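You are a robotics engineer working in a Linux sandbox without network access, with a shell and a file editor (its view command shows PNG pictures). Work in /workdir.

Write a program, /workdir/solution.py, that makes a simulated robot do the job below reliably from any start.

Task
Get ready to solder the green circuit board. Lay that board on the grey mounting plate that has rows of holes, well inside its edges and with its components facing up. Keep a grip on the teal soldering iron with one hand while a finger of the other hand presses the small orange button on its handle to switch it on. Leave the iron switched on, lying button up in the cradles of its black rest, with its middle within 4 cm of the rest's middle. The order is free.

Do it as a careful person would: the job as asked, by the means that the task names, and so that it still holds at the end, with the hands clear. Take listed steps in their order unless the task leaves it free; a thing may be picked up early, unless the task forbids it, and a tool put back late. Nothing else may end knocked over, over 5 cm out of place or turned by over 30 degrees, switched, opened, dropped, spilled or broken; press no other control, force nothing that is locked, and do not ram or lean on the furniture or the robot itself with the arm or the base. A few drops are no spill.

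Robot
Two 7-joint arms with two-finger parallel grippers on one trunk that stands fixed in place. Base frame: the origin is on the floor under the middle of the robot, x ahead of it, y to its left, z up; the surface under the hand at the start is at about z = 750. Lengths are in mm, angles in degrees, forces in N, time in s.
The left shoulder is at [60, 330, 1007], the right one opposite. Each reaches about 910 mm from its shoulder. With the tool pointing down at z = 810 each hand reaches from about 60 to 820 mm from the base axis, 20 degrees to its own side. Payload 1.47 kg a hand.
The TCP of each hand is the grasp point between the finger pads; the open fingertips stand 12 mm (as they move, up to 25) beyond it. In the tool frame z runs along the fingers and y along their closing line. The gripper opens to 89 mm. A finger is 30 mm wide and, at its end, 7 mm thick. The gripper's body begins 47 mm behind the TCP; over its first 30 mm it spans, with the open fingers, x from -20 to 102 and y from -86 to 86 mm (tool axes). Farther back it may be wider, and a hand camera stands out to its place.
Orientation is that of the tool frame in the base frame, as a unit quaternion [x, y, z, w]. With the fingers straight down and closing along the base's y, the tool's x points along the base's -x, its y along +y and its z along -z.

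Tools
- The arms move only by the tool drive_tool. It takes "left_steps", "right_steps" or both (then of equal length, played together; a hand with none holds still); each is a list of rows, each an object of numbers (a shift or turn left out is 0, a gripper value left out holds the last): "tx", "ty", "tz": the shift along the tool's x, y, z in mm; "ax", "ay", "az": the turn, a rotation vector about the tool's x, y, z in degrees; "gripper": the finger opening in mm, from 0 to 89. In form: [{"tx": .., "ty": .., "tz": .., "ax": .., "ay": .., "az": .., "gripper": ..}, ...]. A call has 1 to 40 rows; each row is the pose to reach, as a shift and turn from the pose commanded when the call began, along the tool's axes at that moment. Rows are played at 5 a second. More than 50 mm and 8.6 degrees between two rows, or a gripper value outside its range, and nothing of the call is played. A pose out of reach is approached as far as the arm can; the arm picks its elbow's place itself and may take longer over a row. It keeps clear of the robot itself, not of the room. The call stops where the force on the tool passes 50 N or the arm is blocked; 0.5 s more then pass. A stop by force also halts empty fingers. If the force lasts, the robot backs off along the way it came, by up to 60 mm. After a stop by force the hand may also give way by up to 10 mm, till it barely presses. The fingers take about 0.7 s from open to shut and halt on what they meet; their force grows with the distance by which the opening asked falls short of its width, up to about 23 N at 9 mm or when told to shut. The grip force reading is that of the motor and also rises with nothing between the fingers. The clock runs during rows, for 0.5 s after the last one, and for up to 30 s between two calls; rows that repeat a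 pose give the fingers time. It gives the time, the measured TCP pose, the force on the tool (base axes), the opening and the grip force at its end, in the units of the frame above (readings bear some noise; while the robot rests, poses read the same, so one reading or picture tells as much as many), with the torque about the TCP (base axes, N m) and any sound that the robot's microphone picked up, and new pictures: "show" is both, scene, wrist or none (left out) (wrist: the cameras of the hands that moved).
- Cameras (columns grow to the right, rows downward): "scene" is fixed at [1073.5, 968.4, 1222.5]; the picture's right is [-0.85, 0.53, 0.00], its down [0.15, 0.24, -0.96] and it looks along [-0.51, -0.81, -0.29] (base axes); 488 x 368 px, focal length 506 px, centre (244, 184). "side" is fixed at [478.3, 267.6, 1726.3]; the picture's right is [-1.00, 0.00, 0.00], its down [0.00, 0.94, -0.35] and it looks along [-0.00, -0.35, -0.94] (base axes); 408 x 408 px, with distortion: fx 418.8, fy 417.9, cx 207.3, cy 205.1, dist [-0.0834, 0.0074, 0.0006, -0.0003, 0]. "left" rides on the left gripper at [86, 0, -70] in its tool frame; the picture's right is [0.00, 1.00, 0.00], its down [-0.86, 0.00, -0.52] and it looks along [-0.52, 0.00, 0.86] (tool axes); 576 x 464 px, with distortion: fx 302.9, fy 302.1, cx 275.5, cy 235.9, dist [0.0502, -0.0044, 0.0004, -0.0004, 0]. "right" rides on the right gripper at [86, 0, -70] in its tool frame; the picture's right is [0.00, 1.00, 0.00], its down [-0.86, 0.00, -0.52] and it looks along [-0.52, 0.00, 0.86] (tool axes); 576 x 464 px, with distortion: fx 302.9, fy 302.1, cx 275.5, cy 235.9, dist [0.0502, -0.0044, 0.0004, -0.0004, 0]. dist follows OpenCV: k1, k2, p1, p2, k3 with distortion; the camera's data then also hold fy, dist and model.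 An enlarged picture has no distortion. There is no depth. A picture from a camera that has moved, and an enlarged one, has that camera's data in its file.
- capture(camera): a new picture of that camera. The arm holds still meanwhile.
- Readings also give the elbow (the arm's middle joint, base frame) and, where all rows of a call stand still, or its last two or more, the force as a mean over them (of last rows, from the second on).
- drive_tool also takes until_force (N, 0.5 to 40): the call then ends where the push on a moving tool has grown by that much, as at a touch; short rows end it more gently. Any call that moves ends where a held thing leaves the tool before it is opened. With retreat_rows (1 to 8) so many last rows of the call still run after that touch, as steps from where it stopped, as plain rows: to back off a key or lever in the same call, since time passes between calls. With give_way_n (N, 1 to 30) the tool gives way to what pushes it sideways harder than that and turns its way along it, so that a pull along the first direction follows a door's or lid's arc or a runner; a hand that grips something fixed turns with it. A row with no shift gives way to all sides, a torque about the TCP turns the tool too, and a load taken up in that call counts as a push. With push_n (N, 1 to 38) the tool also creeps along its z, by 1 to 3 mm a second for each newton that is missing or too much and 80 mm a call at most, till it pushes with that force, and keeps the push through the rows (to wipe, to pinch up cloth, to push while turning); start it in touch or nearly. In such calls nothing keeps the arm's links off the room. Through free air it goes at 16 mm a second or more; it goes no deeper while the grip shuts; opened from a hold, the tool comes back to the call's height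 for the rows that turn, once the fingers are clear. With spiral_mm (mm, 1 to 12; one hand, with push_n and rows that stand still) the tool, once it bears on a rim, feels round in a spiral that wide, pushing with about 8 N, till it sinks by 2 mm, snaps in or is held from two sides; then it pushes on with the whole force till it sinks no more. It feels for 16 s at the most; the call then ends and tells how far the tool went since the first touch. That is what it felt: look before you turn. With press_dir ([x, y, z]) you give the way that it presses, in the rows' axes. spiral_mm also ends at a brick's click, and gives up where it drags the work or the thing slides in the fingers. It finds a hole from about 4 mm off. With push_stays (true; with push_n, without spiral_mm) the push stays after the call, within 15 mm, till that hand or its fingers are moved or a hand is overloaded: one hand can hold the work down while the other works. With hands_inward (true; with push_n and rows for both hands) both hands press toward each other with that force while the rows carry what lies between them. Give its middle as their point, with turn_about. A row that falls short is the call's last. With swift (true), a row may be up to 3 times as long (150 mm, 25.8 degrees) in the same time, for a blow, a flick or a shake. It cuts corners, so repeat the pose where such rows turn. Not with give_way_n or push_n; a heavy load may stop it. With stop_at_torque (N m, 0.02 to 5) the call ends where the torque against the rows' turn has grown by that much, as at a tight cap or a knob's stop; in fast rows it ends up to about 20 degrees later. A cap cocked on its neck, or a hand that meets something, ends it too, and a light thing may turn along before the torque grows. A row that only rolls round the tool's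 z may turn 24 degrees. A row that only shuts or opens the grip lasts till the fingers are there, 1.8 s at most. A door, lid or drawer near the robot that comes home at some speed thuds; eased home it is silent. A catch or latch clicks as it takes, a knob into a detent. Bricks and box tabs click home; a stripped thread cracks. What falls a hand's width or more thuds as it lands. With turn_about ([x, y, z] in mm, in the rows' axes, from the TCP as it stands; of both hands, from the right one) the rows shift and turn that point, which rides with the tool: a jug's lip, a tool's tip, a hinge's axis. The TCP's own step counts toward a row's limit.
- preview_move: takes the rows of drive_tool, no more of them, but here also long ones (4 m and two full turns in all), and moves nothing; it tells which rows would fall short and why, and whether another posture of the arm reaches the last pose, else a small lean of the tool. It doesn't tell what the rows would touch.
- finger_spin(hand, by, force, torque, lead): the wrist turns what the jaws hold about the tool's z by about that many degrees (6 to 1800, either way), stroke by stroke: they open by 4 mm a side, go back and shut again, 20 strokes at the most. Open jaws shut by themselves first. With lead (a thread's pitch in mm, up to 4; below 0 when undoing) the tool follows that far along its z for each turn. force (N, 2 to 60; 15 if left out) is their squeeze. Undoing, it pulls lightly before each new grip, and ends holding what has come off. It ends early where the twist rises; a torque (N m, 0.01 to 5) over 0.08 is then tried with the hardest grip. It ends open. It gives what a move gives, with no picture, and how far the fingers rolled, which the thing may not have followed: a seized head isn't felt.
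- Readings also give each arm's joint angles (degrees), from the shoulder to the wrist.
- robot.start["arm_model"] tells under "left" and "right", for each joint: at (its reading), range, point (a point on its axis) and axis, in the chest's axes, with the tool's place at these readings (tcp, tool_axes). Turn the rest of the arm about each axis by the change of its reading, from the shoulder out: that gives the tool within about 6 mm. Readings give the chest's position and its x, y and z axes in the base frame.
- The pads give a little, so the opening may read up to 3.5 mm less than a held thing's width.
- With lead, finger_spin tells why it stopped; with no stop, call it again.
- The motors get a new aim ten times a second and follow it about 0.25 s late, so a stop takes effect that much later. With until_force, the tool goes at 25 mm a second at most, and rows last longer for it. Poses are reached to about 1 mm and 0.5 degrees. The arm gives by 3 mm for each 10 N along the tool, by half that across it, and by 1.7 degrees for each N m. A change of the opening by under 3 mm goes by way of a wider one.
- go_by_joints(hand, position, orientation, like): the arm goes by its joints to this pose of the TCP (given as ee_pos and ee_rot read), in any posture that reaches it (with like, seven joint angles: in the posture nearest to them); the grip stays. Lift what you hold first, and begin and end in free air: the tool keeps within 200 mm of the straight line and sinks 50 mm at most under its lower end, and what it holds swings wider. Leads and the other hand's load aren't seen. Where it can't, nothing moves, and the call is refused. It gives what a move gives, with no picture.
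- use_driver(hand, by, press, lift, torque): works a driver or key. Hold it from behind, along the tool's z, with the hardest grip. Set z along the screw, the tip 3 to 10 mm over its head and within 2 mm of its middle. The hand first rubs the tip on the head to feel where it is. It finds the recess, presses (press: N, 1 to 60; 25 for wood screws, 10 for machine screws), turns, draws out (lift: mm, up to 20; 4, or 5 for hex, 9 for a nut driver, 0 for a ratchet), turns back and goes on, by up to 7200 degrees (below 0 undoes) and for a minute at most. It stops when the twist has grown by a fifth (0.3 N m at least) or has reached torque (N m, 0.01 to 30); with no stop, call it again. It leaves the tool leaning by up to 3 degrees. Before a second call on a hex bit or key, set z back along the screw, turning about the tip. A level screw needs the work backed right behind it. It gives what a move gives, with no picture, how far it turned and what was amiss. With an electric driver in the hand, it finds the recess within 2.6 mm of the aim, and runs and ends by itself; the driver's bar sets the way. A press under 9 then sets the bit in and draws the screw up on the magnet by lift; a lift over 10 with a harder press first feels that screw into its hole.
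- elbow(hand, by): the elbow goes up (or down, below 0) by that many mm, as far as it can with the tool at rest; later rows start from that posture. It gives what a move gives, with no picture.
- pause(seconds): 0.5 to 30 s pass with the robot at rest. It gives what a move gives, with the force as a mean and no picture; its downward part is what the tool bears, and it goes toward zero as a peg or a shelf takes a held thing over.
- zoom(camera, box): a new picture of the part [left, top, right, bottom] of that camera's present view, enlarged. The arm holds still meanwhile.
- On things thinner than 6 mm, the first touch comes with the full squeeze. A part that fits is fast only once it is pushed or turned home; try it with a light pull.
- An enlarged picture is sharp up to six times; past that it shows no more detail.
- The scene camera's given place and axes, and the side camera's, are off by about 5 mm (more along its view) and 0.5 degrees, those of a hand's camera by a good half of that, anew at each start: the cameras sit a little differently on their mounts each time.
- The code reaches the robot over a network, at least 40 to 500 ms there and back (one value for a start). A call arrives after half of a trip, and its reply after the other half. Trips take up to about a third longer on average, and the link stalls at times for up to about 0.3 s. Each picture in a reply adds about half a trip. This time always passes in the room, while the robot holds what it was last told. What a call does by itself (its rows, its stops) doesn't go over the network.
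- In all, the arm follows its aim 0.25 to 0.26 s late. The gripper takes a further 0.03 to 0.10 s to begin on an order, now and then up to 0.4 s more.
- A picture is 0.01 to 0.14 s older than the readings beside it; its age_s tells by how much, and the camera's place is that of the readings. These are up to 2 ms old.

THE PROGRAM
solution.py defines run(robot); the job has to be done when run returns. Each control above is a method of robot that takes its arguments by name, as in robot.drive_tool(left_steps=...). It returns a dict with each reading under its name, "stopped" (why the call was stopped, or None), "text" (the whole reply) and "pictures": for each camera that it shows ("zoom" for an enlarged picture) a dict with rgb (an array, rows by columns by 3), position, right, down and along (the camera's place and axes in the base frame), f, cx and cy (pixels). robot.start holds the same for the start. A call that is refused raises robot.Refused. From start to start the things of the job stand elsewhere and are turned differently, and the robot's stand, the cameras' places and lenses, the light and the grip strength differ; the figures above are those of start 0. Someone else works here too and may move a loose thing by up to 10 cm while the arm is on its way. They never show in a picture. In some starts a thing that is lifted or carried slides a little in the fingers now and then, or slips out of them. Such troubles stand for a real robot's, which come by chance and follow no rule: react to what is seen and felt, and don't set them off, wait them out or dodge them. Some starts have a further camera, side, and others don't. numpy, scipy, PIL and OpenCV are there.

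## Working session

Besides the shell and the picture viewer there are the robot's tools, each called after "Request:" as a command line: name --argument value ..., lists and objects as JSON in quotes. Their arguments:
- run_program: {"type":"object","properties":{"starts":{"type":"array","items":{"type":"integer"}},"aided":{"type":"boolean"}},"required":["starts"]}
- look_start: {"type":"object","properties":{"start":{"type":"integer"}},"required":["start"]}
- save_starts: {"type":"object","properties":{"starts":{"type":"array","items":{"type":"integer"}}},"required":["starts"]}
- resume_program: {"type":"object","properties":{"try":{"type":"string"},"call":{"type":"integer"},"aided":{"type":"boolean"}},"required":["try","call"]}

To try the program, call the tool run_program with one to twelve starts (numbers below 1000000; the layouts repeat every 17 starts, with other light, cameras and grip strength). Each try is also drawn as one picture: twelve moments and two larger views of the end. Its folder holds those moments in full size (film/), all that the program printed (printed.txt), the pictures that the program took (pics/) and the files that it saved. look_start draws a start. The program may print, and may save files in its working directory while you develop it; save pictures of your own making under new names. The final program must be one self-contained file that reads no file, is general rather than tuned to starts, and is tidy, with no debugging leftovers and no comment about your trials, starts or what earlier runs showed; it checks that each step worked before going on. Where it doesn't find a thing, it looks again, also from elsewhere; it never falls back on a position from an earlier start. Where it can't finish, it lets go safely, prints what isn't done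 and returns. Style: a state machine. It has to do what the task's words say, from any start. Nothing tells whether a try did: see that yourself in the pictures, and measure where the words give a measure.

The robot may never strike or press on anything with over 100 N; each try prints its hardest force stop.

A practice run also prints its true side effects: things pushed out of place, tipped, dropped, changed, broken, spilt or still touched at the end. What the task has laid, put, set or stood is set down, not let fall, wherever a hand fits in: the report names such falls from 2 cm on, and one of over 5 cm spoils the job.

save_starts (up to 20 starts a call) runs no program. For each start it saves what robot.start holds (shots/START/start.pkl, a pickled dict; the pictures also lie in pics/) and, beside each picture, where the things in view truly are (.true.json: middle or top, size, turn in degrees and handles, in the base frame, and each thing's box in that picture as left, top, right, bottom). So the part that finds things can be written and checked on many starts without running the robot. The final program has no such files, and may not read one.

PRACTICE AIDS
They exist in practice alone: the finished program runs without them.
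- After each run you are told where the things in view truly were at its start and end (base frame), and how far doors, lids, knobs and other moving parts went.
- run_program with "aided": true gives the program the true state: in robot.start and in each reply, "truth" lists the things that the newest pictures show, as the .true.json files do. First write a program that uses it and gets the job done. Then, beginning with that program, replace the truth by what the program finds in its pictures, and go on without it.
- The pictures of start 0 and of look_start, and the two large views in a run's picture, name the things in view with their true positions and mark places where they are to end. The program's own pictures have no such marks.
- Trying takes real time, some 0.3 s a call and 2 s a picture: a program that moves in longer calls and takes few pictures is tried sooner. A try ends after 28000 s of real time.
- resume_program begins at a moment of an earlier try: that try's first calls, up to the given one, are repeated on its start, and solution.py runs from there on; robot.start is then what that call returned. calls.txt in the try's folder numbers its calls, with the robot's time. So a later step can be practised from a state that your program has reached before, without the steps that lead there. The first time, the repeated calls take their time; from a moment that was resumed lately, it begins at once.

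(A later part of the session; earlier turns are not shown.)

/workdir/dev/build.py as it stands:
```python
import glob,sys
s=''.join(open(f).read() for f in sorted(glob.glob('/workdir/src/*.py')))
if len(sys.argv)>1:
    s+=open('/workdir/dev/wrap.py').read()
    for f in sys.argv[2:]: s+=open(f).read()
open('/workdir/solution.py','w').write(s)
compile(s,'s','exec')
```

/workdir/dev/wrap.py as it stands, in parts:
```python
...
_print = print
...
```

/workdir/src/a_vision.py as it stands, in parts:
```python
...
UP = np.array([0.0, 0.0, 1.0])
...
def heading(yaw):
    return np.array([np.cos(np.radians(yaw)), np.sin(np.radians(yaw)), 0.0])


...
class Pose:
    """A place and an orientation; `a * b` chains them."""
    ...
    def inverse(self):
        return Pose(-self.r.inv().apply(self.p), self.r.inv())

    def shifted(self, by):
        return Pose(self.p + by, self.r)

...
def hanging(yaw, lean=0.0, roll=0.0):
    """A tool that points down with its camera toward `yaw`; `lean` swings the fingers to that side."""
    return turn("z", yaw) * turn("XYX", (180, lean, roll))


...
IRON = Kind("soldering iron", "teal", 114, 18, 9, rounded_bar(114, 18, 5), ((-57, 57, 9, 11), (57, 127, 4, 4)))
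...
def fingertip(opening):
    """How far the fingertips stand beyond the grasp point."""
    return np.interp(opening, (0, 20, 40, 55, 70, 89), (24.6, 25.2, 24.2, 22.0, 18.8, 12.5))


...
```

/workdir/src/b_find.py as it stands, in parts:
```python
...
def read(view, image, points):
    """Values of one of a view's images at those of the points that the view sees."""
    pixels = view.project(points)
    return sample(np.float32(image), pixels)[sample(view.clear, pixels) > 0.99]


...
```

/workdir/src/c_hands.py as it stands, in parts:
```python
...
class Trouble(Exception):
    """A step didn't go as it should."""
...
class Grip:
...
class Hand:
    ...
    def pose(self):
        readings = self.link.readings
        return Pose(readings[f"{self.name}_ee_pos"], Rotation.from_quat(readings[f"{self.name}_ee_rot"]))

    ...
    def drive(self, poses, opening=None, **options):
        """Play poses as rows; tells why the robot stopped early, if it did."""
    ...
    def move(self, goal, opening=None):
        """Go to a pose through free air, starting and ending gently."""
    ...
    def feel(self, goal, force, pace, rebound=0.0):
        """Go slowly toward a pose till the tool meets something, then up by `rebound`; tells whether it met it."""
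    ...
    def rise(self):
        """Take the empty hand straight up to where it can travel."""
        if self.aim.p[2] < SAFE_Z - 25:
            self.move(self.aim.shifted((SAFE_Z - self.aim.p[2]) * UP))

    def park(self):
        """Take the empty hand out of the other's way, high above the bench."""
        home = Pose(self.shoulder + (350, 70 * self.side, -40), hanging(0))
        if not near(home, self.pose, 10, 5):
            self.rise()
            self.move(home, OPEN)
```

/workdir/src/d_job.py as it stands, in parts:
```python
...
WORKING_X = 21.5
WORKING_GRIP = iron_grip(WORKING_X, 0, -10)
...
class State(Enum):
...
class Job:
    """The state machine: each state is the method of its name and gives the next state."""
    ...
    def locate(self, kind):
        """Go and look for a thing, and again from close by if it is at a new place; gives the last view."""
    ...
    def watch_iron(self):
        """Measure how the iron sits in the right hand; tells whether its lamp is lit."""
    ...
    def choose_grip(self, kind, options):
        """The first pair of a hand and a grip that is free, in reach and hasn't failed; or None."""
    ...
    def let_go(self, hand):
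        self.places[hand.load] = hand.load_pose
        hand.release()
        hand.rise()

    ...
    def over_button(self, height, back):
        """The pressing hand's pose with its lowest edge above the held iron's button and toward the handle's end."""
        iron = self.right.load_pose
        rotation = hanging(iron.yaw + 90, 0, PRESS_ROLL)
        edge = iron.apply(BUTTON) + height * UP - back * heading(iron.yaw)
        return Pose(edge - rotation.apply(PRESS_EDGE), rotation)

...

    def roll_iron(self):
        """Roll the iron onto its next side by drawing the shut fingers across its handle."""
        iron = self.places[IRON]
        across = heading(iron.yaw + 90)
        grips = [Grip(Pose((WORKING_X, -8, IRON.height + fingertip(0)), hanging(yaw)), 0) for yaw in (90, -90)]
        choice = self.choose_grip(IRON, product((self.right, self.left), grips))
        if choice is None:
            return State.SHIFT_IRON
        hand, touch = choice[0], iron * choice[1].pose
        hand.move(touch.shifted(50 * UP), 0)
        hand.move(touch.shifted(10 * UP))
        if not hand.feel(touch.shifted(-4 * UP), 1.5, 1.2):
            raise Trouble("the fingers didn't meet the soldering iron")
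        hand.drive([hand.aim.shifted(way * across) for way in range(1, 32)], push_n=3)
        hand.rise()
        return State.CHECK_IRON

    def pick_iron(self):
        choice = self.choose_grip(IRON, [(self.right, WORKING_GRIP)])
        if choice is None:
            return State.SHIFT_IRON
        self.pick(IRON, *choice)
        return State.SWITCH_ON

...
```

Request:
run_program --starts '[9,10]' --aided true

```text
start 9: the program ran to its end; ended at 183 s after 108 calls; force stops 0; side effects: none; picture: runs/012_start9/film.png
truly, at the start (base frame, mm): circuit board middle [487.0, -18.0, 760.0], turned 159.0 degrees; mounting plate top [726.0, 103.0, 766.0], turned -90.0 degrees; soldering iron middle [398.0, -180.0, 759.0], turned -146.0 degrees; soldering iron button middle [365.0, -130.0, 769.0], slid to -0.0 (shut 0.0, open 2.0); iron rest top [608.0, -160.0, 770.0], turned -90.0 degrees; nut middle [475.0, -415.0, 754.0], turned -90.0 degrees; washer middle [520.0, -420.0, 751.0], turned -90.0 degrees; bolt middle [400.0, -420.0, 759.0], turned -10.0 degrees; nut middle [485.0, -445.0, 754.0], turned -70.0 degrees; washer middle [540.0, -450.0, 751.0], turned -90.0 degrees; run switch middle [467.0, -511.0, 794.0], turned to -22.0 degrees (shut -22.0, open 22.0); bolt middle [390.0, -455.0, 759.0], turned 7.0 degrees; iron rest middle [620.0, -160.0, 767.0], turned -90.0 degrees; supply lead middle [670.0, -432.0, 753.0]; motor test jig middle [485.0, -560.0, 780.0], turned -90.0 degrees; supply lead middle [711.0, -417.0, 753.0]
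truly, at the end (base frame, mm): circuit board middle [722.0, 102.0, 776.0], turned 161.0 degrees; mounting plate top [726.0, 103.0, 766.0], turned -90.0 degrees; soldering iron middle [628.0, -160.0, 779.0], turned -90.0 degrees; iron rest top [608.0, -160.0, 770.0], turned -90.0 degrees; bolt middle [400.0, -420.0, 759.0], turned -10.0 degrees; run switch middle [467.0, -511.0, 794.0], turned to -22.0 degrees (shut -22.0, open 22.0); bolt middle [390.0, -455.0, 759.0], turned 7.0 degrees; nut middle [475.0, -415.0, 754.0], turned -90.0 degrees; nut middle [485.0, -445.0, 754.0], turned -70.0 degrees; washer middle [520.0, -420.0, 751.0], turned -90.0 degrees; washer middle [540.0, -450.0, 751.0], turned -90.0 degrees; test disc middle [485.0, -600.0, 822.0], turned to -0.0 degrees (shut 0.0, open 360.0); motor test jig middle [485.0, -560.0, 780.0], turned -90.0 degrees; supply lead middle [670.0, -432.0, 753.0]; supply lead middle [711.0, -417.0, 753.0]; iron rest middle [620.0, -160.0, 767.0], turned -90.0 degrees
truly, parts that move: soldering iron button slides from 0 (shut) to 2 (open) mm: -0 at the start, -0 to -0 on the way, -0 at the end; run switch turns from -22 (shut) to 22 (open) degrees: -22 at the start, -22 to -22 on the way, -22 at the end; test disc turns from 0 (shut) to 360 (open) degrees: -0 at the start, -0 to -0 on the way, -0 at the end; right alt key slides from 0 (shut) to 4 (open) mm: -0 at the start, -0 to -0 on the way, -0 at the end; space key slides from 0 (shut) to 4 (open) mm: -0 at the start, -0 to -0 on the way, -0 at the end; system key slides from 0 (shut) to 4 (open) mm: -0 at the start, -0 to -0 on the way, -0 at the end; menu key slides from 0 (shut) to 4 (open) mm: -0 at the start, -0 to -0 on the way, -0 at the end; comma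 key slides from 0 (shut) to 4 (open) mm: -0 at the start, -0 to -0 on the way, -0 at the end
PICK_IRON: the soldering iron is no longer in the right hand
SWITCH_ON: the soldering iron is no longer in the right hand
Done: the circuit board lies on the mounting plate with its components up
Done: the soldering iron lies switched on in its rest

start 10: the program ran to its end; ended at 159 s after 88 calls; force stops 0; side effects: none; picture: runs/012_start10/film.png
truly, at the start (base frame, mm): circuit board middle [462.0, 331.0, 760.0], turned 172.0 degrees; mounting plate top [726.0, 103.0, 766.0], turned -90.0 degrees; soldering iron middle [406.0, 49.0, 759.0], turned -108.0 degrees; soldering iron button middle [349.0, 66.0, 769.0], slid to -0.0 (shut 0.0, open 2.0); iron rest top [608.0, -160.0, 770.0], turned -90.0 degrees; iron rest middle [620.0, -160.0, 767.0], turned -90.0 degrees; nut middle [475.0, -415.0, 754.0], turned -90.0 degrees; bolt middle [400.0, -420.0, 759.0], turned -10.0 degrees; washer middle [520.0, -420.0, 751.0], turned -90.0 degrees; nut middle [485.0, -445.0, 754.0], turned -70.0 degrees; bolt middle [390.0, -455.0, 759.0], turned 7.0 degrees; washer middle [540.0, -450.0, 751.0], turned -90.0 degrees; barrel plug middle [793.0, -103.0, 755.0], turned -100.0 degrees
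truly, at the end (base frame, mm): circuit board middle [724.0, 100.0, 776.0], turned 161.0 degrees; mounting plate top [726.0, 103.0, 766.0], turned -90.0 degrees; soldering iron middle [628.0, -160.0, 779.0], turned -90.0 degrees; iron rest top [608.0, -160.0, 770.0], turned -90.0 degrees; bolt middle [400.0, -420.0, 759.0], turned -10.0 degrees; run switch middle [467.0, -511.0, 794.0], turned to -22.0 degrees (shut -22.0, open 22.0); bolt middle [390.0, -455.0, 759.0], turned 7.0 degrees; nut middle [475.0, -415.0, 754.0], turned -90.0 degrees; nut middle [485.0, -445.0, 754.0], turned -70.0 degrees; washer middle [520.0, -420.0, 751.0], turned -90.0 degrees; washer middle [540.0, -450.0, 751.0], turned -90.0 degrees; test disc middle [485.0, -600.0, 822.0], turned to -0.0 degrees (shut 0.0, open 360.0); motor test jig middle [485.0, -560.0, 780.0], turned -90.0 degrees; supply lead middle [670.0, -432.0, 753.0]; supply lead middle [711.0, -417.0, 753.0]; iron rest middle [620.0, -160.0, 767.0], turned -90.0 degrees
truly, parts that move: soldering iron button slides from 0 (shut) to 2 (open) mm: -0 at the start, -0 to -0 on the way, -0 at the end; test disc turns from 0 (shut) to 360 (open) degrees: -0 at the start, -0 to -0 on the way, -0 at the end; right alt key slides from 0 (shut) to 4 (open) mm: -0 at the start, -0 to -0 on the way, -0 at the end; system key slides from 0 (shut) to 4 (open) mm: -0 at the start, -0 to -0 on the way, -0 at the end; space key slides from 0 (shut) to 4 (open) mm: -0 at the start, -0 to -0 on the way, -0 at the end; menu key slides from 0 (shut) to 4 (open) mm: -0 at the start, -0 to -0 on the way, -0 at the end; comma key slides from 0 (shut) to 4 (open) mm: -0 at the start, -0 to -0 on the way, -0 at the end; letter m key slides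 from 0 (shut) to 4 (open) mm: -0 at the start, -0 to -0 on the way, -0 at the end
Done: the circuit board lies on the mounting plate with its components up
Done: the soldering iron lies switched on in its rest
```

```bash
cd /workdir && cat > dev/lg.sh <<'E'
#!/bin/bash
# compact log
grep -v -E "contrast|mount |capture|button_shows" runs/$1/log.txt | sed -E 's/stopped in row ([0-9]+) \([a-z]+ hand\): the force on the tool changed by as much as was asked; the /TOUCH@\1/; s/stopped in row ([0-9]+) \([a-z]+ hand\): the held thing left.{40}/LEFT@\1/; s/ F=\[[^]]*\]//; s/ j7=[^ ]*//; s/ +/ /g' | cut -c1-${2:-150}
E
bash dev/lg.sh 012_start9 | sed -n '/== CHECK_IRON/,$p' | grep -v "fit rest"
```

```text
== CHECK_IRON
 #19 t=44 left n=14 [409.9, 398.8, 969.2] w=88.9 
 #21 t=47 right n=12 [561.1, -175.6, 864.3] w=88.7 
 #24 t=50 right n=9 [353.9, -166.0, 879.4] w=88.7 
 fit iron flat m=1.00 sp=0.3 [ 380.1 -150.1 759. ] [-56.4 0. -0. ] err [-0.3 1.9 0. ] -0.4 truetilt 0
== PICK_IRON
 #27 t=55 right n=20 [394.6, -171.6, 853.0] w=88.7 
 fit iron flat m=0.97 sp=0.4 [ 380.1 -151.2 759. ] [-56.5 0. 0. ] err [ 0.6 1.3 -0. ] -0.5 truetilt 0
 #29 t=56 right n=3 [394.1, -173.4, 806.2] w=40.0 
 fit iron flat m=0.98 sp=0.3 [ 380.4 -151.3 759. ] [-56.5 0. 0. ] err [ 0.8 1.4 -0. ] -0.5 truetilt 0
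 #31 t=60 right n=11 [394.5, -173.3, 779.1] w=39.9 3 
 #32 t=61 right n=3 [394.5, -173.2, 779.1] w=18.1 
 #33 t=63 right n=5 [394.4, -174.2, 821.7] w=0.0 
 #34 t=64 right n=3 [394.4, -174.3, 821.7] w=16.0 
!! PICK_IRON: the soldering iron is no longer in the right hand
== RECOVER
 #35 t=65 right n=3 [394.3, -173.5, 859.5] w=16.0 
== CHECK_IRON
 #37 t=70 right n=20 [564.6, -176.6, 863.6] w=88.8 
 #40 t=73 right n=9 [355.6, -164.3, 880.2] w=88.8 
 fit iron flat m=1.00 sp=0.3 [ 381.1 -153.1 759. ] [-54.6 0. -0. ] err [0. 1.7 0. ] -0.6 truetilt 0
== PICK_IRON
 #43 t=77 right n=19 [396.0, -174.0, 853.0] w=88.8 
 fit iron flat m=0.97 sp=0.4 [ 381.3 -153.8 759. ] [-54.6 0. 0. ] err [ 0.6 1.4 -0. ] -0.6 truetilt 0
 #45 t=79 right n=3 [397.9, -174.8, 806.1] w=39.4 
 fit iron flat m=0.98 sp=0.3 [ 381.1 -153.7 759. ] [-54.7 0. 0. ] err [ 0.5 1.3 -0. ] -0.7 truetilt 0
 #47 t=82 right n=11 [395.8, -175.1, 780.0] w=39.4 3 
 #48 t=83 right n=3 [395.8, -175.1, 780.0] w=18.1 
 #49 t=85 right n=5 [395.7, -173.6, 822.1] w=18.1 
== SWITCH_ON
 #51 t=88 right n=15 [463.0, -16.4, 820.8] w=0.0 stopped in row 15 (right hand): the held thing left the tool; the commanded pose is now th
 #52 t=90 right n=3 [463.0, -16.4, 820.8] w=16.1 
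!! SWITCH_ON: the soldering iron is no longer in the right hand
== RECOVER
 #53 t=91 right n=3 [464.5, -17.5, 860.3] w=16.1 
== CHECK_IRON
 #55 t=97 right n=27 [563.2, -176.7, 863.9] w=88.6 
 #57 t=100 right n=12 [408.0, -400.6, 967.8] w=88.6 
 #59 t=104 left n=14 [425.5, 38.6, 915.7] w=88.9 
 fit iron flat m=0.06 sp=11.7 [450.3 13.9 759. ] [-90.9 -0. 0. ] err [-42.1 14.5 0. ] -9.9 truetilt 0
 fit iron loose m=0.08 sp=13.4 [453.3 13.3 758.5] [-101.5 -0.3 -0.3] err [-41. 17.3 -0.5] -20.5 truetilt 0
 fit iron flat m=1.00 sp=0.4 [442.6 -31.8 759. ] [99.2 0. 0. ] err [ 1.8 -0.3 0. ] 0.2 truetilt 0
 #61 t=108 left n=14 [409.8, 400.0, 968.3] w=88.9 
 #63 t=111 right n=14 [408.3, -57.7, 876.6] w=88.6 
 fit iron flat m=1.00 sp=0.3 [442.8 -29.9 759. ] [-80.9 -0. -0. ] err [0. 0.2 0. ] 0.1 truetilt 0
== PICK_IRON
 #66 t=118 right n=28 [447.0, -56.1, 853.9] w=88.6 
 fit iron flat m=0.98 sp=0.4 [442.5 -30.3 759. ] [-80.8 0. -0. ] err [ 0.4 -0.1 0. ] 0.2 truetilt 0
 #68 t=119 right n=3 [446.4, -57.5, 807.4] w=40.4 
 fit iron flat m=0.97 sp=0.3 [442.6 -30.6 759. ] [-80.9 0. -0. ] err [ 0.7 -0.1 -0. ] 0.1 truetilt 0
 #70 t=122 right n=11 [446.6, -56.2, 779.4] w=40.4 3 
 #71 t=123 right n=3 [446.6, -56.2, 779.5] w=17.9 
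 #72 t=125 right n=5 [446.7, -55.4, 821.9] w=17.9 
== SWITCH_ON
 #74 t=127 right n=5 [464.2, -15.8, 821.8] w=17.9 
 fit iron hand m=0.97 sp=1.4 [464.6 11.1 800.8] [-90. 0.5 0. ] err [-0.6 0.6 -0.2] -0.0 truetilt 0
 lamp_shows_lit False
 #76 t=130 left n=12 [464.0, 119.7, 881.8] w=0.0 
 #77 t=131 left n=4 [463.7, 71.8, 848.5] w=0.0 
 fit iron hand m=0.97 sp=1.4 [464.4 11.7 801.3] [-90.1 0.4 -0.4] err [-0.2 0.4 -0.7] -0.1 truetilt 1
 lamp_shows_lit False
 #79 t=132 left n=3 [463.5, 50.5, 838.3] w=0.0 
 #80 t=138 left n=25 [465.0, 50.6, 844.3] w=0.0 3 heard: click
 #81 t=139 left n=3 [464.7, 72.8, 845.9] w=0.0 
 fit iron hand m=0.95 sp=1.4 [464.2 11.4 799.7] [-90.2 0.5 -0.4] err [ 0.1 0.2 -0.3] -0.2 truetilt 1
 lamp_shows_lit True
 #83 t=141 left n=5 [464.2, 149.7, 891.0] w=0.0 
 #84 t=143 left n=11 [410.5, 400.8, 965.1] w=88.8 
== LAY_IRON
 #86 t=149 right n=25 [620.9, -158.7, 821.3] w=17.9 
== SWITCH_ON
 #89 t=155 right n=25 [463.7, -16.3, 822.5] w=17.9 
 fit iron hand m=0.97 sp=1.4 [463.6 10.3 798.5] [-89.6 -3.5 -0.4] err [ 0.2 0.2 -2.5] -0.6 truetilt 4
 lamp_shows_lit True
== LAY_IRON
 #92 t=161 right n=26 [621.2, -159.7, 823.5] w=17.9 
 lamp_shows_lit True
 #94 t=162 right n=3 [620.4, -159.9, 819.9] w=17.9 
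 #95 t=166 right n=22 [620.9, -160.3, 800.8] w=17.9 2 stopped in row 18 (right hand): the force on the tool changed by as much as was asked; the
 #96 t=168 right n=3 [620.8, -160.3, 800.8] w=33.9 
 #97 t=169 right n=4 [621.7, -160.6, 860.4] w=33.9 
== CHECK_IRON
 #99 t=172 right n=10 [564.3, -177.5, 863.7] w=88.6 
 #102 t=173 right n=3 [539.3, -175.9, 890.4] w=88.6 
 fit iron flat m=1.00 sp=0.4 [ 594.7 -159.8 779. ] [-0.1 0. 0. ] err [ 1.2 0.2 -0. ] -0.1 truetilt 0
 lamp_shows_lit True
== CHECK_BOARD
 #104 t=176 right n=11 [410.8, -400.1, 967.2] w=88.6 
 #106 t=180 left n=14 [649.0, 129.7, 986.3] w=88.8 
 fit plate flat m=1.00 sp=0.5 [727.6 101.5 766. ] [89.8 0. 0. ] err [ 1.5 1.6 -0. ] -0.2 truetilt 0
 fit board flat m=1.00 sp=0.4 [723. 101.1 775. ] [161.1 0. 0. ] err [-1.2 0.6 -0. ] 0.1 truetilt 0
 components_show True
== FINISH
 #108 t=183 left n=14 [409.8, 401.4, 966.5] w=88.8 
!! Done: the circuit board lies on the mounting plate with its components up
!! Done: the soldering iron lies switched on in its rest
```

```bash
cd /workdir && cat > dev/x_press.py <<'E'

def _survey(self):
    _survey0(self); self.tasks=[IRON]; return State.CHECK_IRON
_survey0=Job.survey; Job.survey=_survey
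def _pul(self):
    presser = self.left
    presser.move(self.over_button(50, 70), 0)
    try:
        presser.move(self.over_button(16, 22))
        self.watch_iron()
        out=[]
        for force,pace in [(3,.6),(3,.6),(2.5,.6),(2.5,.6),(2,.6),(2,.6),(3,1.2),(3,1.2),(4,.6),(4,.6)]:
            presser.move(self.over_button(6, 0))
            z0=self.over_button(0,0).p[2]
            presser.feel(self.over_button(-7, 0), force, pace, rebound=14)
            c=presser.link.readings['text'].count('click'); dz=presser.pose.p[2]-14-z0
            self.pressed = True
            presser.move(self.over_button(16, 22))
            c2=presser.link.readings['text'].count('click')
            try: lit=self.watch_iron()
            except Trouble as t: lit=str(t)
            h=WORKING_GRIP.pose*self.right.hold.pose.inverse()
            _print(force,pace,'clicks',c,c2,'dz %.1f'%dz,'lit',lit,'slid',h.p.round(1),h.r.as_rotvec(degrees=True)[1].round(1))
    finally:
        presser.move(self.over_button(60, 100))
        presser.park()
    self.right.feel(self.right.aim.shifted(-60*UP),2,2); self.let_go(self.right)
    raise SystemExit
Job.press_until_lit=_pul
_run2=run
def run(robot):
    try: _run2(robot)
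    except SystemExit: pass
E
python3 dev/build.py dev dev/x_press.py
```

```text
(no output)
```

Request:
run_program --starts '[7,2]' --aided true

```text
start 7: the program ran to its end; ended at 142 s after 75 calls; force stops 0; side effects: none; picture: runs/013_start7/film.png
truly, at the start (base frame, mm): circuit board middle [429.0, 254.0, 760.0], turned -136.0 degrees; mounting plate top [776.0, 53.0, 766.0], turned -90.0 degrees; soldering iron middle [453.0, 24.0, 759.0], turned 10.0 degrees; soldering iron button middle [463.0, -35.0, 769.0], slid to -0.0 (shut 0.0, open 2.0); iron rest top [658.0, -210.0, 770.0], turned -90.0 degrees; iron rest middle [670.0, -210.0, 767.0], turned -90.0 degrees; bolt middle [450.0, -470.0, 759.0], turned -10.0 degrees; nut middle [525.0, -465.0, 754.0], turned -90.0 degrees
truly, at the end (base frame, mm): circuit board middle [429.0, 254.0, 760.0], turned -136.0 degrees; mounting plate top [776.0, 53.0, 766.0], turned -90.0 degrees; soldering iron middle [513.0, -28.0, 759.0], turned 180.0 degrees; soldering iron button middle [513.0, 31.0, 769.0], slid to -0.0 (shut 0.0, open 2.0); iron rest top [658.0, -210.0, 770.0], turned -90.0 degrees; iron rest middle [670.0, -210.0, 767.0], turned -90.0 degrees; mounting plate middle [776.0, 53.0, 758.0], turned -90.0 degrees; barrel plug middle [843.0, -153.0, 755.0], turned -100.0 degrees; menu key middle [922.0, -18.0, 780.0], slid to -0.0 (shut 0.0, open 4.0); system key middle [922.0, 6.0, 780.0], slid to -0.0 (shut 0.0, open 4.0); right ctrl key middle [922.0, -42.0, 780.0], slid to -0.0 (shut 0.0, open 4.0); right alt key middle [922.0, 30.0, 780.0], slid to -0.0 (shut 0.0, open 4.0); left arrow key middle [922.0, -68.0, 780.0], slid to -0.0 (shut 0.0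, open 4.0); down arrow key middle [922.0, -87.0, 780.0], slid to -0.0 (shut 0.0, open 4.0); right arrow key middle [922.0, -106.0, 780.0], slid to -0.0 (shut 0.0, open 4.0); crumpled tissue middle [778.0, 497.0, 764.0]
truly, parts that move: soldering iron button slides from 0 (shut) to 2 (open) mm: -0 at the start, -0 to -0 on the way, -0 at the end; lower door latch turns from 0 (shut) to 90 (open) degrees: -0 at the start, -0 to -0 on the way, -0 at the end; menu key slides from 0 (shut) to 4 (open) mm: -0 at the start, -0 to -0 on the way, -0 at the end; system key slides from 0 (shut) to 4 (open) mm: -0 at the start, -0 to -0 on the way, -0 at the end; right ctrl key slides from 0 (shut) to 4 (open) mm: -0 at the start, -0 to -0 on the way, -0 at the end; right alt key slides from 0 (shut) to 4 (open) mm: -0 at the start, -0 to -0 on the way, -0 at the end; left arrow key slides from 0 (shut) to 4 (open) mm: -0 at the start, -0 to -0 on the way, -0 at the end; down arrow key slides from 0 (shut) to 4 (open) mm: -0 at the start, -0 to -0 on the way, -0 at the end
3 0.6 clicks 1 0 dz -2.0 lit True slid [-0.6  0.9 -0.5] -0.3
3 0.6 clicks 1 0 dz -2.4 lit True slid [-0.8  0.9 -0.8] -0.3
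2.5 0.6 clicks 1 0 dz -2.8 lit True slid [-1.   0.6 -0.6] -0.2
2.5 0.6 clicks 1 0 dz -2.9 lit True slid [-0.9  0.9 -0.6] -0.3
2 0.6 clicks 1 0 dz -3.4 lit True slid [-0.8  0.9 -0.8] -0.3
2 0.6 clicks 1 0 dz -2.0 lit True slid [-1.1  0.8 -0.6] -0.3
3 1.2 clicks 2 0 dz -2.7 lit True slid [-0.5  0.5 -0.6] -0.3
3 1.2 clicks 1 0 dz -2.9 lit True slid [-0.8  0.8 -0.6] -0.4
4 0.6 clicks 1 0 dz -3.8 lit True slid [-1.   0.8 -0.5] -0.3
4 0.6 clicks 1 0 dz -3.6 lit True slid [-0.7  0.8 -0.2] -0.4

start 2: the program ran to its end; ended at 137 s after 74 calls; force stops 0; side effects: none; picture: runs/013_start2/film.png
truly, at the start (base frame, mm): circuit board middle [381.0, 352.0, 760.0], turned -52.0 degrees; mounting plate top [726.0, 103.0, 766.0], turned -90.0 degrees; soldering iron middle [396.0, 7.0, 759.0], turned -165.0 degrees; soldering iron button middle [381.0, 64.0, 769.0], slid to -0.0 (shut 0.0, open 2.0); iron rest top [608.0, -160.0, 770.0], turned -90.0 degrees; iron rest middle [620.0, -160.0, 767.0], turned -90.0 degrees; nut middle [475.0, -415.0, 754.0], turned -90.0 degrees; bolt middle [400.0, -420.0, 759.0], turned -10.0 degrees; washer middle [520.0, -420.0, 751.0], turned -90.0 degrees; mounting plate middle [726.0, 103.0, 758.0], turned -90.0 degrees; barrel plug middle [793.0, -103.0, 755.0], turned -100.0 degrees; upper door latch middle [829.0, -265.0, 934.0], turned to 0.0 degrees (shut 0.0, open 90.0); nut middle [485.0, -445.0, 754.0], turned -70.0 degrees; bolt middle [390.0, -455.0, 759.0], turned 7.0 degrees; washer middle [540.0, -450.0, 751.0], turned -90.0 degrees
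truly, at the end (base frame, mm): circuit board middle [381.0, 352.0, 760.0], turned -52.0 degrees; mounting plate top [726.0, 103.0, 766.0], turned -90.0 degrees; soldering iron middle [459.0, -26.0, 759.0], turned -180.0 degrees; soldering iron button middle [459.0, 33.0, 769.0], slid to -0.0 (shut 0.0, open 2.0); iron rest top [608.0, -160.0, 770.0], turned -90.0 degrees; iron rest middle [620.0, -160.0, 767.0], turned -90.0 degrees; mounting plate middle [726.0, 103.0, 758.0], turned -90.0 degrees; barrel plug middle [793.0, -103.0, 755.0], turned -100.0 degrees; tissue middle [739.0, 470.0, 750.0]; crumpled tissue middle [728.0, 547.0, 764.0]; nut middle [475.0, -415.0, 754.0], turned -90.0 degrees; phone middle [759.0, 459.0, 754.0], turned -81.0 degrees; bolt middle [400.0, -420.0, 759.0], turned -10.0 degrees; washer middle [520.0, -420.0, 751.0], turned -90.0 degrees; left arrow key middle [872.0, -18.0, 780.0], slid to -0.0 (shut 0.0, open 4.0); down arrow key middle [872.0, -37.0, 780.0], slid to -0.0 (shut 0.0, open 4.0)
truly, parts that move: soldering iron button slides from 0 (shut) to 2 (open) mm: -0 at the start, -0 to -0 on the way, -0 at the end; upper door latch turns from 0 (shut) to 90 (open) degrees: 0 at the start, 0 to 0 on the way, 0 at the end; computer power button slides from 0 (shut) to 2 (open) mm: -0 at the start, -0 to -0 on the way, -0 at the end; lower door latch turns from 0 (shut) to 90 (open) degrees: -0 at the start, -0 to -0 on the way, -0 at the end; test disc turns from 0 (shut) to 360 (open) degrees: -0 at the start, -0 to -0 on the way, -0 at the end; left arrow key slides from 0 (shut) to 4 (open) mm: -0 at the start, -0 to -0 on the way, -0 at the end; down arrow key slides from 0 (shut) to 4 (open) mm: -0 at the start, -0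 to -0 on the way, -0 at the end; right ctrl key slides from 0 (shut) to 4 (open) mm: -0 at the start, -0 to -0 on the way, -0 at the end
3 0.6 clicks 1 0 dz -2.2 lit True slid [-2.1 -0.3 -0.5] 0.1
3 0.6 clicks 1 0 dz -1.9 lit True slid [-2.3 -0.6 -0.8] 0.2
2.5 0.6 clicks 1 0 dz -1.5 lit True slid [-1.9 -0.2 -0.8] 0.2
2.5 0.6 clicks 1 0 dz -1.3 lit True slid [-2.4 -0.3 -0.6] 0.2
2 0.6 clicks 1 0 dz -1.3 lit True slid [-2.2 -0.1 -0.6] 0.2
2 0.6 clicks 1 0 dz -1.3 lit True slid [-2.2 -0.3 -0.7] 0.2
3 1.2 clicks 1 0 dz -1.7 lit True slid [-2.3 -0.2 -0.7] 0.2
3 1.2 clicks 1 0 dz -1.3 lit True slid [-1.9 -0.2 -0.8] 0.2
4 0.6 clicks 1 0 dz -2.8 lit True slid [-1.7 -0.4 -0.5] 0.1
4 0.6 clicks 1 0 dz -2.1 lit True slid [-2.  -0.6 -0.9] 0.0
```

```bash
cd /workdir && cat > dev/x_roll.py <<'E'

def _survey(self):
    _survey0(self); self.tasks=[IRON]; self.locate(IRON); return State.ROLL_IRON
_survey0=Job.survey; Job.survey=_survey
E
python3 dev/build.py dev dev/x_roll.py
```

```text
(no output)
```

Request:
run_program --starts '[12,14]' --aided true

```text
start 12: the program ran to its end; ended at 148 s after 77 calls; force stops 0; side effects: none; picture: runs/014_start12/film.png
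truly, at the start (base frame, mm): circuit board middle [572.0, 456.0, 760.0], turned 132.0 degrees; mounting plate top [776.0, 153.0, 766.0], turned -90.0 degrees; soldering iron middle [469.0, -96.0, 759.0], turned -136.0 degrees; soldering iron button middle [428.0, -53.0, 769.0], slid to -0.0 (shut 0.0, open 2.0); iron rest top [658.0, -110.0, 770.0], turned -90.0 degrees; iron rest middle [670.0, -110.0, 767.0], turned -90.0 degrees; nut middle [525.0, -365.0, 754.0], turned -90.0 degrees; washer middle [570.0, -370.0, 751.0], turned -90.0 degrees; nut middle [535.0, -395.0, 754.0], turned -70.0 degrees; washer middle [590.0, -400.0, 751.0], turned -90.0 degrees; bolt middle [450.0, -370.0, 759.0], turned -10.0 degrees; supply lead middle [720.0, -382.0, 753.0]; upper door latch middle [879.0, -215.0, 934.0], turned to 0.0 degrees (shut 0.0, open 90.0); bolt middle [440.0, -405.0, 759.0], turned 7.0 degrees; supply lead middle [761.0, -367.0, 753.0]; computer power button middle [856.0, -251.0, 772.0], slid to -0.0 (shut 0.0, open 2.0)
truly, at the end (base frame, mm): circuit board middle [572.0, 456.0, 760.0], turned 132.0 degrees; mounting plate top [776.0, 153.0, 766.0], turned -90.0 degrees; soldering iron middle [678.0, -110.0, 779.0], turned -90.0 degrees; iron rest top [658.0, -110.0, 770.0], turned -90.0 degrees; bolt middle [440.0, -405.0, 759.0], turned 7.0 degrees; run switch middle [517.0, -461.0, 794.0], turned to -22.0 degrees (shut -22.0, open 22.0); bolt middle [450.0, -370.0, 759.0], turned -10.0 degrees; test disc middle [535.0, -550.0, 822.0], turned to -0.0 degrees (shut 0.0, open 360.0); nut middle [525.0, -365.0, 754.0], turned -90.0 degrees; motor test jig middle [535.0, -510.0, 780.0], turned -90.0 degrees; washer middle [570.0, -370.0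, 751.0], turned -90.0 degrees; washer middle [590.0, -400.0, 751.0], turned -90.0 degrees; supply lead middle [720.0, -382.0, 753.0]; circuit board middle [600.0, -680.0, 760.0], turned -86.0 degrees; supply lead middle [761.0, -367.0, 753.0]; iron rest middle [670.0, -110.0, 767.0], turned -90.0 degrees
truly, parts that move: soldering iron button slides from 0 (shut) to 2 (open) mm: -0 at the start, -0 to 1.5 on the way, -0 at the end; upper door latch turns from 0 (shut) to 90 (open) degrees: 0 at the start, 0 to 0 on the way, 0 at the end; computer power button slides from 0 (shut) to 2 (open) mm: -0 at the start, -0 to -0 on the way, -0 at the end; test disc turns from 0 (shut) to 360 (open) degrees: -0 at the start, -0 to -0 on the way, -0 at the end; run switch turns from -22 (shut) to 22 (open) degrees: -22 at the start, -22 to -22 on the way, -22 at the end; space key slides from 0 (shut) to 4 (open) mm: -0 at the start, -0 to -0 on the way, -0 at the end; lower door latch turns from 0 (shut) to 90 (open) degrees: -0 at the start, -0 to -0 on the way, -0 at the end; right arrow key slides from 0 (shut) to 4 (open) mm: -0 at the start, -0 to -0 on the way, -0 at the end
Not done: the circuit board lies on the mounting plate with its components up
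Done: the soldering iron lies switched on in its rest

start 14: the program ran to its end; ended at 155 s after 87 calls; force stops 0; side effects: none; picture: runs/014_start14/film.png
truly, at the start (base frame, mm): circuit board middle [430.0, 263.0, 760.0], turned 35.0 degrees; mounting plate top [676.0, 103.0, 766.0], turned -90.0 degrees; soldering iron middle [358.0, -6.0, 759.0], turned -26.0 degrees; soldering iron button middle [332.0, -60.0, 769.0], slid to -0.0 (shut 0.0, open 2.0); iron rest top [558.0, -160.0, 770.0], turned -90.0 degrees; iron rest middle [570.0, -160.0, 767.0], turned -90.0 degrees; mounting plate middle [676.0, 103.0, 758.0], turned -90.0 degrees; upper door latch middle [779.0, -265.0, 934.0], turned to 0.0 degrees (shut 0.0, open 90.0); tissue middle [689.0, 470.0, 750.0]; nut middle [425.0, -415.0, 754.0], turned -90.0 degrees; phone middle [709.0, 459.0, 754.0], turned -81.0 degrees; washer middle [470.0, -420.0, 751.0], turned -90.0 degrees; bolt middle [350.0, -420.0, 759.0], turned -10.0 degrees; nut middle [435.0, -445.0, 754.0], turned -70.0 degrees; ctrl key middle [821.0, 270.0, 780.0], slid to -0.0 (shut 0.0, open 4.0); function key middle [821.0, 247.0, 780.0], slid to -0.0 (shut 0.0, open 4.0)
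truly, at the end (base frame, mm): circuit board middle [430.0, 263.0, 760.0], turned 35.0 degrees; mounting plate top [676.0, 103.0, 766.0], turned -90.0 degrees; soldering iron middle [576.0, -160.0, 779.0], turned -90.0 degrees; soldering iron button middle [517.0, -159.0, 789.0], slid to -0.0 (shut 0.0, open 2.0); iron rest top [558.0, -160.0, 770.0], turned -90.0 degrees; run switch middle [417.0, -511.0, 794.0], turned to -22.0 degrees (shut -22.0, open 22.0); nut middle [425.0, -415.0, 754.0], turned -90.0 degrees; nut middle [435.0, -445.0, 754.0], turned -70.0 degrees; bolt middle [350.0, -420.0, 759.0], turned -10.0 degrees; washer middle [470.0, -420.0, 751.0], turned -90.0 degrees; bolt middle [340.0, -455.0, 759.0], turned 7.0 degrees; washer middle [490.0, -450.0, 751.0], turned -90.0 degrees; test disc middle [435.0, -600.0, 822.0], turned to -0.0 degrees (shut 0.0, open 360.0); motor test jig middle [435.0, -560.0, 780.0], turned -90.0 degrees; supply lead middle [620.0, -432.0, 753.0]; supply lead middle [661.0, -417.0, 753.0]
truly, parts that move: soldering iron button slides from 0 (shut) to 2 (open) mm: -0 at the start, -0 to -0 on the way, -0 at the end; upper door latch turns from 0 (shut) to 90 (open) degrees: 0 at the start, 0 to 0 on the way, 0 at the end; ctrl key slides from 0 (shut) to 4 (open) mm: -0 at the start, -0 to -0 on the way, -0 at the end; function key slides from 0 (shut) to 4 (open) mm: -0 at the start, -0 to -0 on the way, -0 at the end; right arrow key slides from 0 (shut) to 4 (open) mm: -0 at the start, -0 to -0 on the way, -0 at the end; left arrow key slides from 0 (shut) to 4 (open) mm: -0 at the start, -0 to -0 on the way, -0 at the end; down arrow key slides from 0 (shut) to 4 (open) mm: -0 at the start, -0 to -0 on the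 way, -0 at the end; right ctrl key slides from 0 (shut) to 4 (open) mm: -0 at the start, -0 to -0 on the way, -0 at the end
PICK_IRON: the soldering iron isn't where it was
SWITCH_ON: the soldering iron is no longer in the right hand
Not done: the circuit board lies on the mounting plate with its components up
Done: the soldering iron lies switched on in its rest
```

```bash
cd /workdir && bash dev/lg.sh 014_start12 | sed -n '/== ROLL_IRON/,/== PICK_IRON/p' | grep -v "fit rest"; grep -E "^ +#(1[0-9]) " runs/014_start12/log.txt | cut -c1-130;  bash dev/lg.sh 014_start14 | sed -n '/== ROLL_IRON/,/== PICK_IRON/p' | grep -v "fit rest"
```

```text
== ROLL_IRON
 #30 t=57 right n=4 [454.0, -90.1, 842.4] w=0.2 
 #31 t=58 right n=3 [456.0, -90.6, 802.9] w=0.2 
 #32 t=61 right n=13 [456.2, -90.2, 792.8] w=0.2 1.5 TOUCH@11heard: click
 #33 t=68 right n=31 [476.9, -68.5, 792.5] w=0.2 heard: click, click
 #34 t=70 right n=4 [477.8, -67.6, 858.9] w=0.2 
== CHECK_IRON
 #36 t=73 right n=10 [602.1, -132.3, 857.6] w=88.6 
 #39 t=77 right n=8 [412.4, -91.4, 878.3] w=88.6 
 fit iron flat m=0.10 sp=1.1 [437.7 -86.4 759. ] [-13.8 0. -0. ] err [-45.4 -27.4 0. ] 36.2 truetilt 0
 fit iron loose m=0.08 sp=12.3 [436.8 -90.8 760.3] [-8.5 1.3 -0.7] err [-42.6 -30.9 1.3] 41.5 truetilt 0
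 fit iron flat m=1.00 sp=0.3 [ 489.7 -102. 759. ] [129.8 0. 0. ] err [-0.1 2.4 0. ] -0.2 truetilt 0
 #42 t=80 right n=3 [452.5, -121.7, 876.1] w=88.6 
 fit iron flat m=1.00 sp=0.3 [ 489.6 -101.9 759. ] [-50.2 0. -0. ] err [-0.1 2.5 0. ] -0.2 truetilt 0
== PICK_IRON
  #10 t=29 right n=11 [409.5, -400.5, 967.1] j7=10.7 w=88.9 F=[0.2, -0.1, 0.1]  
  #12 t=31 left n=4 [478.4, 420.7, 987.1] j7=6.4 w=88.6 F=[0.2, 0.2, 0.3]  
  #13 capture left
  #14 t=33 left n=4 [409.5, 399.2, 968.6] j7=2.7 w=88.6 F=[0.5, -0.3, 0.6]  
  #16 t=36 right n=4 [478.4, -379.1, 987.2] j7=14.0 w=88.9 F=[-0.7, 0.9, -0.5]  
  #17 capture right
  #18 t=38 right n=4 [410.6, -399.6, 966.6] j7=11.1 w=88.9 F=[-0.4, 0.1, -1.2]  
== ROLL_IRON
 #7 t=22 right n=22 [359.8, -19.8, 841.1] w=0.2 
 #8 t=23 right n=3 [360.1, -19.6, 802.7] w=0.2 
 #9 t=26 right n=13 [359.3, -19.6, 792.3] w=0.2 1.5 stopped in row 11 (right hand): the force on the tool changed by as much as was asked; the
 #10 t=33 right n=31 [332.9, -6.1, 792.2] w=0.2 
 #11 t=34 right n=4 [331.7, -6.8, 859.2] w=0.2 
== CHECK_IRON
 #13 t=41 right n=30 [520.6, -177.0, 868.2] w=88.9 
 #16 t=45 right n=10 [322.5, -57.3, 880.8] w=88.9 
 fit iron flat m=0.00 sp=46.9 [343.1 -35.8 759. ] [64.4 0. 0. ] err [ 0.4 -28.2 0. ] -0.6 truetilt 0
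 fit iron loose m=0.00 sp=49.0 [343.1 -35.8 759. ] [64.4 0. 0. ] err [ 0.4 -28.2 0. ] -0.6 truetilt 0
 fit iron flat m=1.00 sp=0.3 [317.6 -23.2 759. ] [65.1 0. 0. ] err [1. 0.3 0. ] 0.1 truetilt 0
== PICK_IRON
```

```bash
cd /workdir && python3 - <<'E'
s=open('src/d_job.py').read()
old=s[s.index('    def roll_iron'):s.index('    def pick_iron')]
new='''    def roll_iron(self):
        """Tip the iron onto its next side with the edge of the shut fingers on its top face."""
        iron = self.places[IRON]
        across = heading(iron.yaw + 90)
        grips = [Grip(Pose((WORKING_X, 17, IRON.height + fingertip(0)), hanging(yaw)), 0) for yaw in (90, -90)]
        choice = self.choose_grip(IRON, product((self.right, self.left), grips))
        if choice is None:
            return State.SHIFT_IRON
        hand, touch = choice[0], iron * choice[1].pose
        hand.move(touch.shifted(50 * UP), 0)
        hand.move(touch.shifted(10 * UP))
        if not hand.feel(touch.shifted(-4 * UP), 2, 1.2):
            raise Trouble("the fingers didn't meet the soldering iron")
        angles = np.radians(np.arange(4, 81, 4))
        arc = [(4 * a + 12 * np.sin(a)) * across + 13 * (np.cos(a) - 1) * UP for a in angles]
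        hand.drive([hand.aim.shifted(step) for step in arc + [arc[-1] + 6 * across]])
        hand.rise()
        return State.CHECK_IRON

'''
open('src/d_job.py','w').write(s.replace(old,new))
E
python3 dev/build.py dev dev/x_roll.py
```

```text
(no output)
```

Request:
run_program --starts '[13,15]' --aided true

```text
start 13: the program ran to its end; ended at 274 s after 163 calls; force stops 0; side effects: none; picture: runs/015_start13/film.png
truly, at the start (base frame, mm): circuit board middle [404.0, 76.0, 760.0], turned -174.0 degrees; mounting plate top [726.0, 53.0, 766.0], turned -90.0 degrees; soldering iron middle [518.0, -33.0, 759.0], turned 158.0 degrees; soldering iron button middle [540.0, 22.0, 769.0], slid to -0.0 (shut 0.0, open 2.0); iron rest top [608.0, -210.0, 770.0], turned -90.0 degrees; iron rest middle [620.0, -210.0, 767.0], turned -90.0 degrees; bolt middle [400.0, -470.0, 759.0], turned -10.0 degrees; nut middle [475.0, -465.0, 754.0], turned -90.0 degrees; washer middle [520.0, -470.0, 751.0], turned -90.0 degrees; nut middle [485.0, -495.0, 754.0], turned -70.0 degrees; bolt middle [390.0, -505.0, 759.0], turned 7.0 degrees; washer middle [540.0, -500.0, 751.0], turned -90.0 degrees; upper door latch middle [829.0, -315.0, 934.0], turned to 0.0 degrees (shut 0.0, open 90.0)
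truly, at the end (base frame, mm): circuit board middle [404.0, 76.0, 760.0], turned -174.0 degrees; mounting plate top [726.0, 53.0, 766.0], turned -90.0 degrees; soldering iron middle [626.0, -212.0, 779.0], turned -90.0 degrees; soldering iron button middle [567.0, -212.0, 789.0], slid to -0.0 (shut 0.0, open 2.0); iron rest top [608.0, -210.0, 770.0], turned -90.0 degrees; bolt middle [400.0, -470.0, 759.0], turned -10.0 degrees; nut middle [475.0, -465.0, 754.0], turned -90.0 degrees; bolt middle [390.0, -505.0, 759.0], turned 7.0 degrees; run switch middle [467.0, -561.0, 794.0], turned to -22.0 degrees (shut -22.0, open 22.0); nut middle [485.0, -495.0, 754.0], turned -70.0 degrees; washer middle [520.0, -470.0, 751.0], turned -90.0 degrees; washer middle [540.0, -500.0, 751.0], turned -90.0 degrees; motor test jig middle [485.0, -610.0, 780.0], turned -90.0 degrees; test disc middle [485.0, -650.0, 822.0], turned to -0.0 degrees (shut 0.0, open 360.0); supply lead middle [670.0, -482.0, 753.0]; iron rest middle [620.0, -210.0, 767.0], turned -90.0 degrees
truly, parts that move: soldering iron button slides from 0 (shut) to 2 (open) mm: -0 at the start, -0 to 1.1 on the way, -0 at the end; upper door latch turns from 0 (shut) to 90 (open) degrees: 0 at the start, 0 to 0 on the way, 0 at the end; right ctrl key slides from 0 (shut) to 4 (open) mm: -0 at the start, -0 to -0 on the way, -0 at the end; menu key slides from 0 (shut) to 4 (open) mm: -0 at the start, -0 to -0 on the way, -0 at the end; left arrow key slides from 0 (shut) to 4 (open) mm: -0 at the start, -0 to -0 on the way, -0 at the end; system key slides from 0 (shut) to 4 (open) mm: -0 at the start, -0 to -0 on the way, -0 at the end; down arrow key slides from 0 (shut) to 4 (open) mm: -0 at the start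, -0 to -0 on the way, -0 at the end; right alt key slides from 0 (shut) to 4 (open) mm: -0 at the start, -0 to -0 on the way, -0 at the end
Not done: the circuit board lies on the mounting plate with its components up
Done: the soldering iron lies switched on in its rest

start 15: the program ran to its end; ended at 123 s after 65 calls; force stops 0; side effects: none; picture: runs/015_start15/film.png
truly, at the start (base frame, mm): circuit board middle [410.0, 388.0, 760.0], turned -179.0 degrees; mounting plate top [726.0, 153.0, 766.0], turned -90.0 degrees; soldering iron middle [415.0, 113.0, 759.0], turned 33.0 degrees; soldering iron button middle [448.0, 63.0, 769.0], slid to -0.0 (shut 0.0, open 2.0); iron rest top [608.0, -110.0, 770.0], turned -90.0 degrees; iron rest middle [620.0, -110.0, 767.0], turned -90.0 degrees; nut middle [475.0, -365.0, 754.0], turned -90.0 degrees; bolt middle [400.0, -370.0, 759.0], turned -10.0 degrees; tissue middle [739.0, 520.0, 750.0]; washer middle [520.0, -370.0, 751.0], turned -90.0 degrees; phone middle [759.0, 509.0, 754.0], turned -81.0 degrees; crumpled tissue middle [728.0, 597.0, 764.0]; nut middle [485.0, -395.0, 754.0], turned -70.0 degrees; bolt middle [390.0, -405.0, 759.0], turned 7.0 degrees; upper door latch middle [829.0, -215.0, 934.0], turned to 0.0 degrees (shut 0.0, open 90.0); washer middle [540.0, -400.0, 751.0], turned -90.0 degrees
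truly, at the end (base frame, mm): circuit board middle [410.0, 388.0, 760.0], turned -179.0 degrees; mounting plate top [726.0, 153.0, 766.0], turned -90.0 degrees; soldering iron middle [626.0, -110.0, 779.0], turned -90.0 degrees; soldering iron button middle [566.0, -110.0, 789.0], slid to -0.0 (shut 0.0, open 2.0); iron rest top [608.0, -110.0, 770.0], turned -90.0 degrees; run switch middle [467.0, -461.0, 794.0], turned to -22.0 degrees (shut -22.0, open 22.0); bolt middle [390.0, -405.0, 759.0], turned 7.0 degrees; bolt middle [400.0, -370.0, 759.0], turned -10.0 degrees; test disc middle [485.0, -550.0, 822.0], turned to -0.0 degrees (shut 0.0, open 360.0); nut middle [475.0, -365.0, 754.0], turned -90.0 degrees; nut middle [485.0, -395.0, 754.0], turned -70.0 degrees; motor test jig middle [485.0, -510.0, 780.0], turned -90.0 degrees; washer middle [520.0, -370.0, 751.0], turned -90.0 degrees; washer middle [540.0, -400.0, 751.0], turned -90.0 degrees; supply lead middle [670.0, -381.0, 753.0]; supply lead middle [712.0, -366.0, 753.0]
truly, parts that move: soldering iron button slides from 0 (shut) to 2 (open) mm: -0 at the start, -0 to -0 on the way, -0 at the end; upper door latch turns from 0 (shut) to 90 (open) degrees: 0 at the start, 0 to 0 on the way, 0 at the end; test disc turns from 0 (shut) to 360 (open) degrees: -0 at the start, -0 to -0 on the way, -0 at the end; computer power button slides from 0 (shut) to 2 (open) mm: -0 at the start, -0 to -0 on the way, -0 at the end; lower door latch turns from 0 (shut) to 90 (open) degrees: -0 at the start, -0 to -0 on the way, -0 at the end; right ctrl key slides from 0 (shut) to 4 (open) mm: -0 at the start, -0 to -0 on the way, -0 at the end; left arrow key slides from 0 (shut) to 4 (open) mm: -0 at the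 start, -0 to -0 on the way, -0 at the end; right arrow key slides from 0 (shut) to 4 (open) mm: -0 at the start, -0 to -0 on the way, -0 at the end
ROLL_IRON: the fingers didn't meet the soldering iron
Not done: the circuit board lies on the mounting plate with its components up
Done: the soldering iron lies switched on in its rest
```

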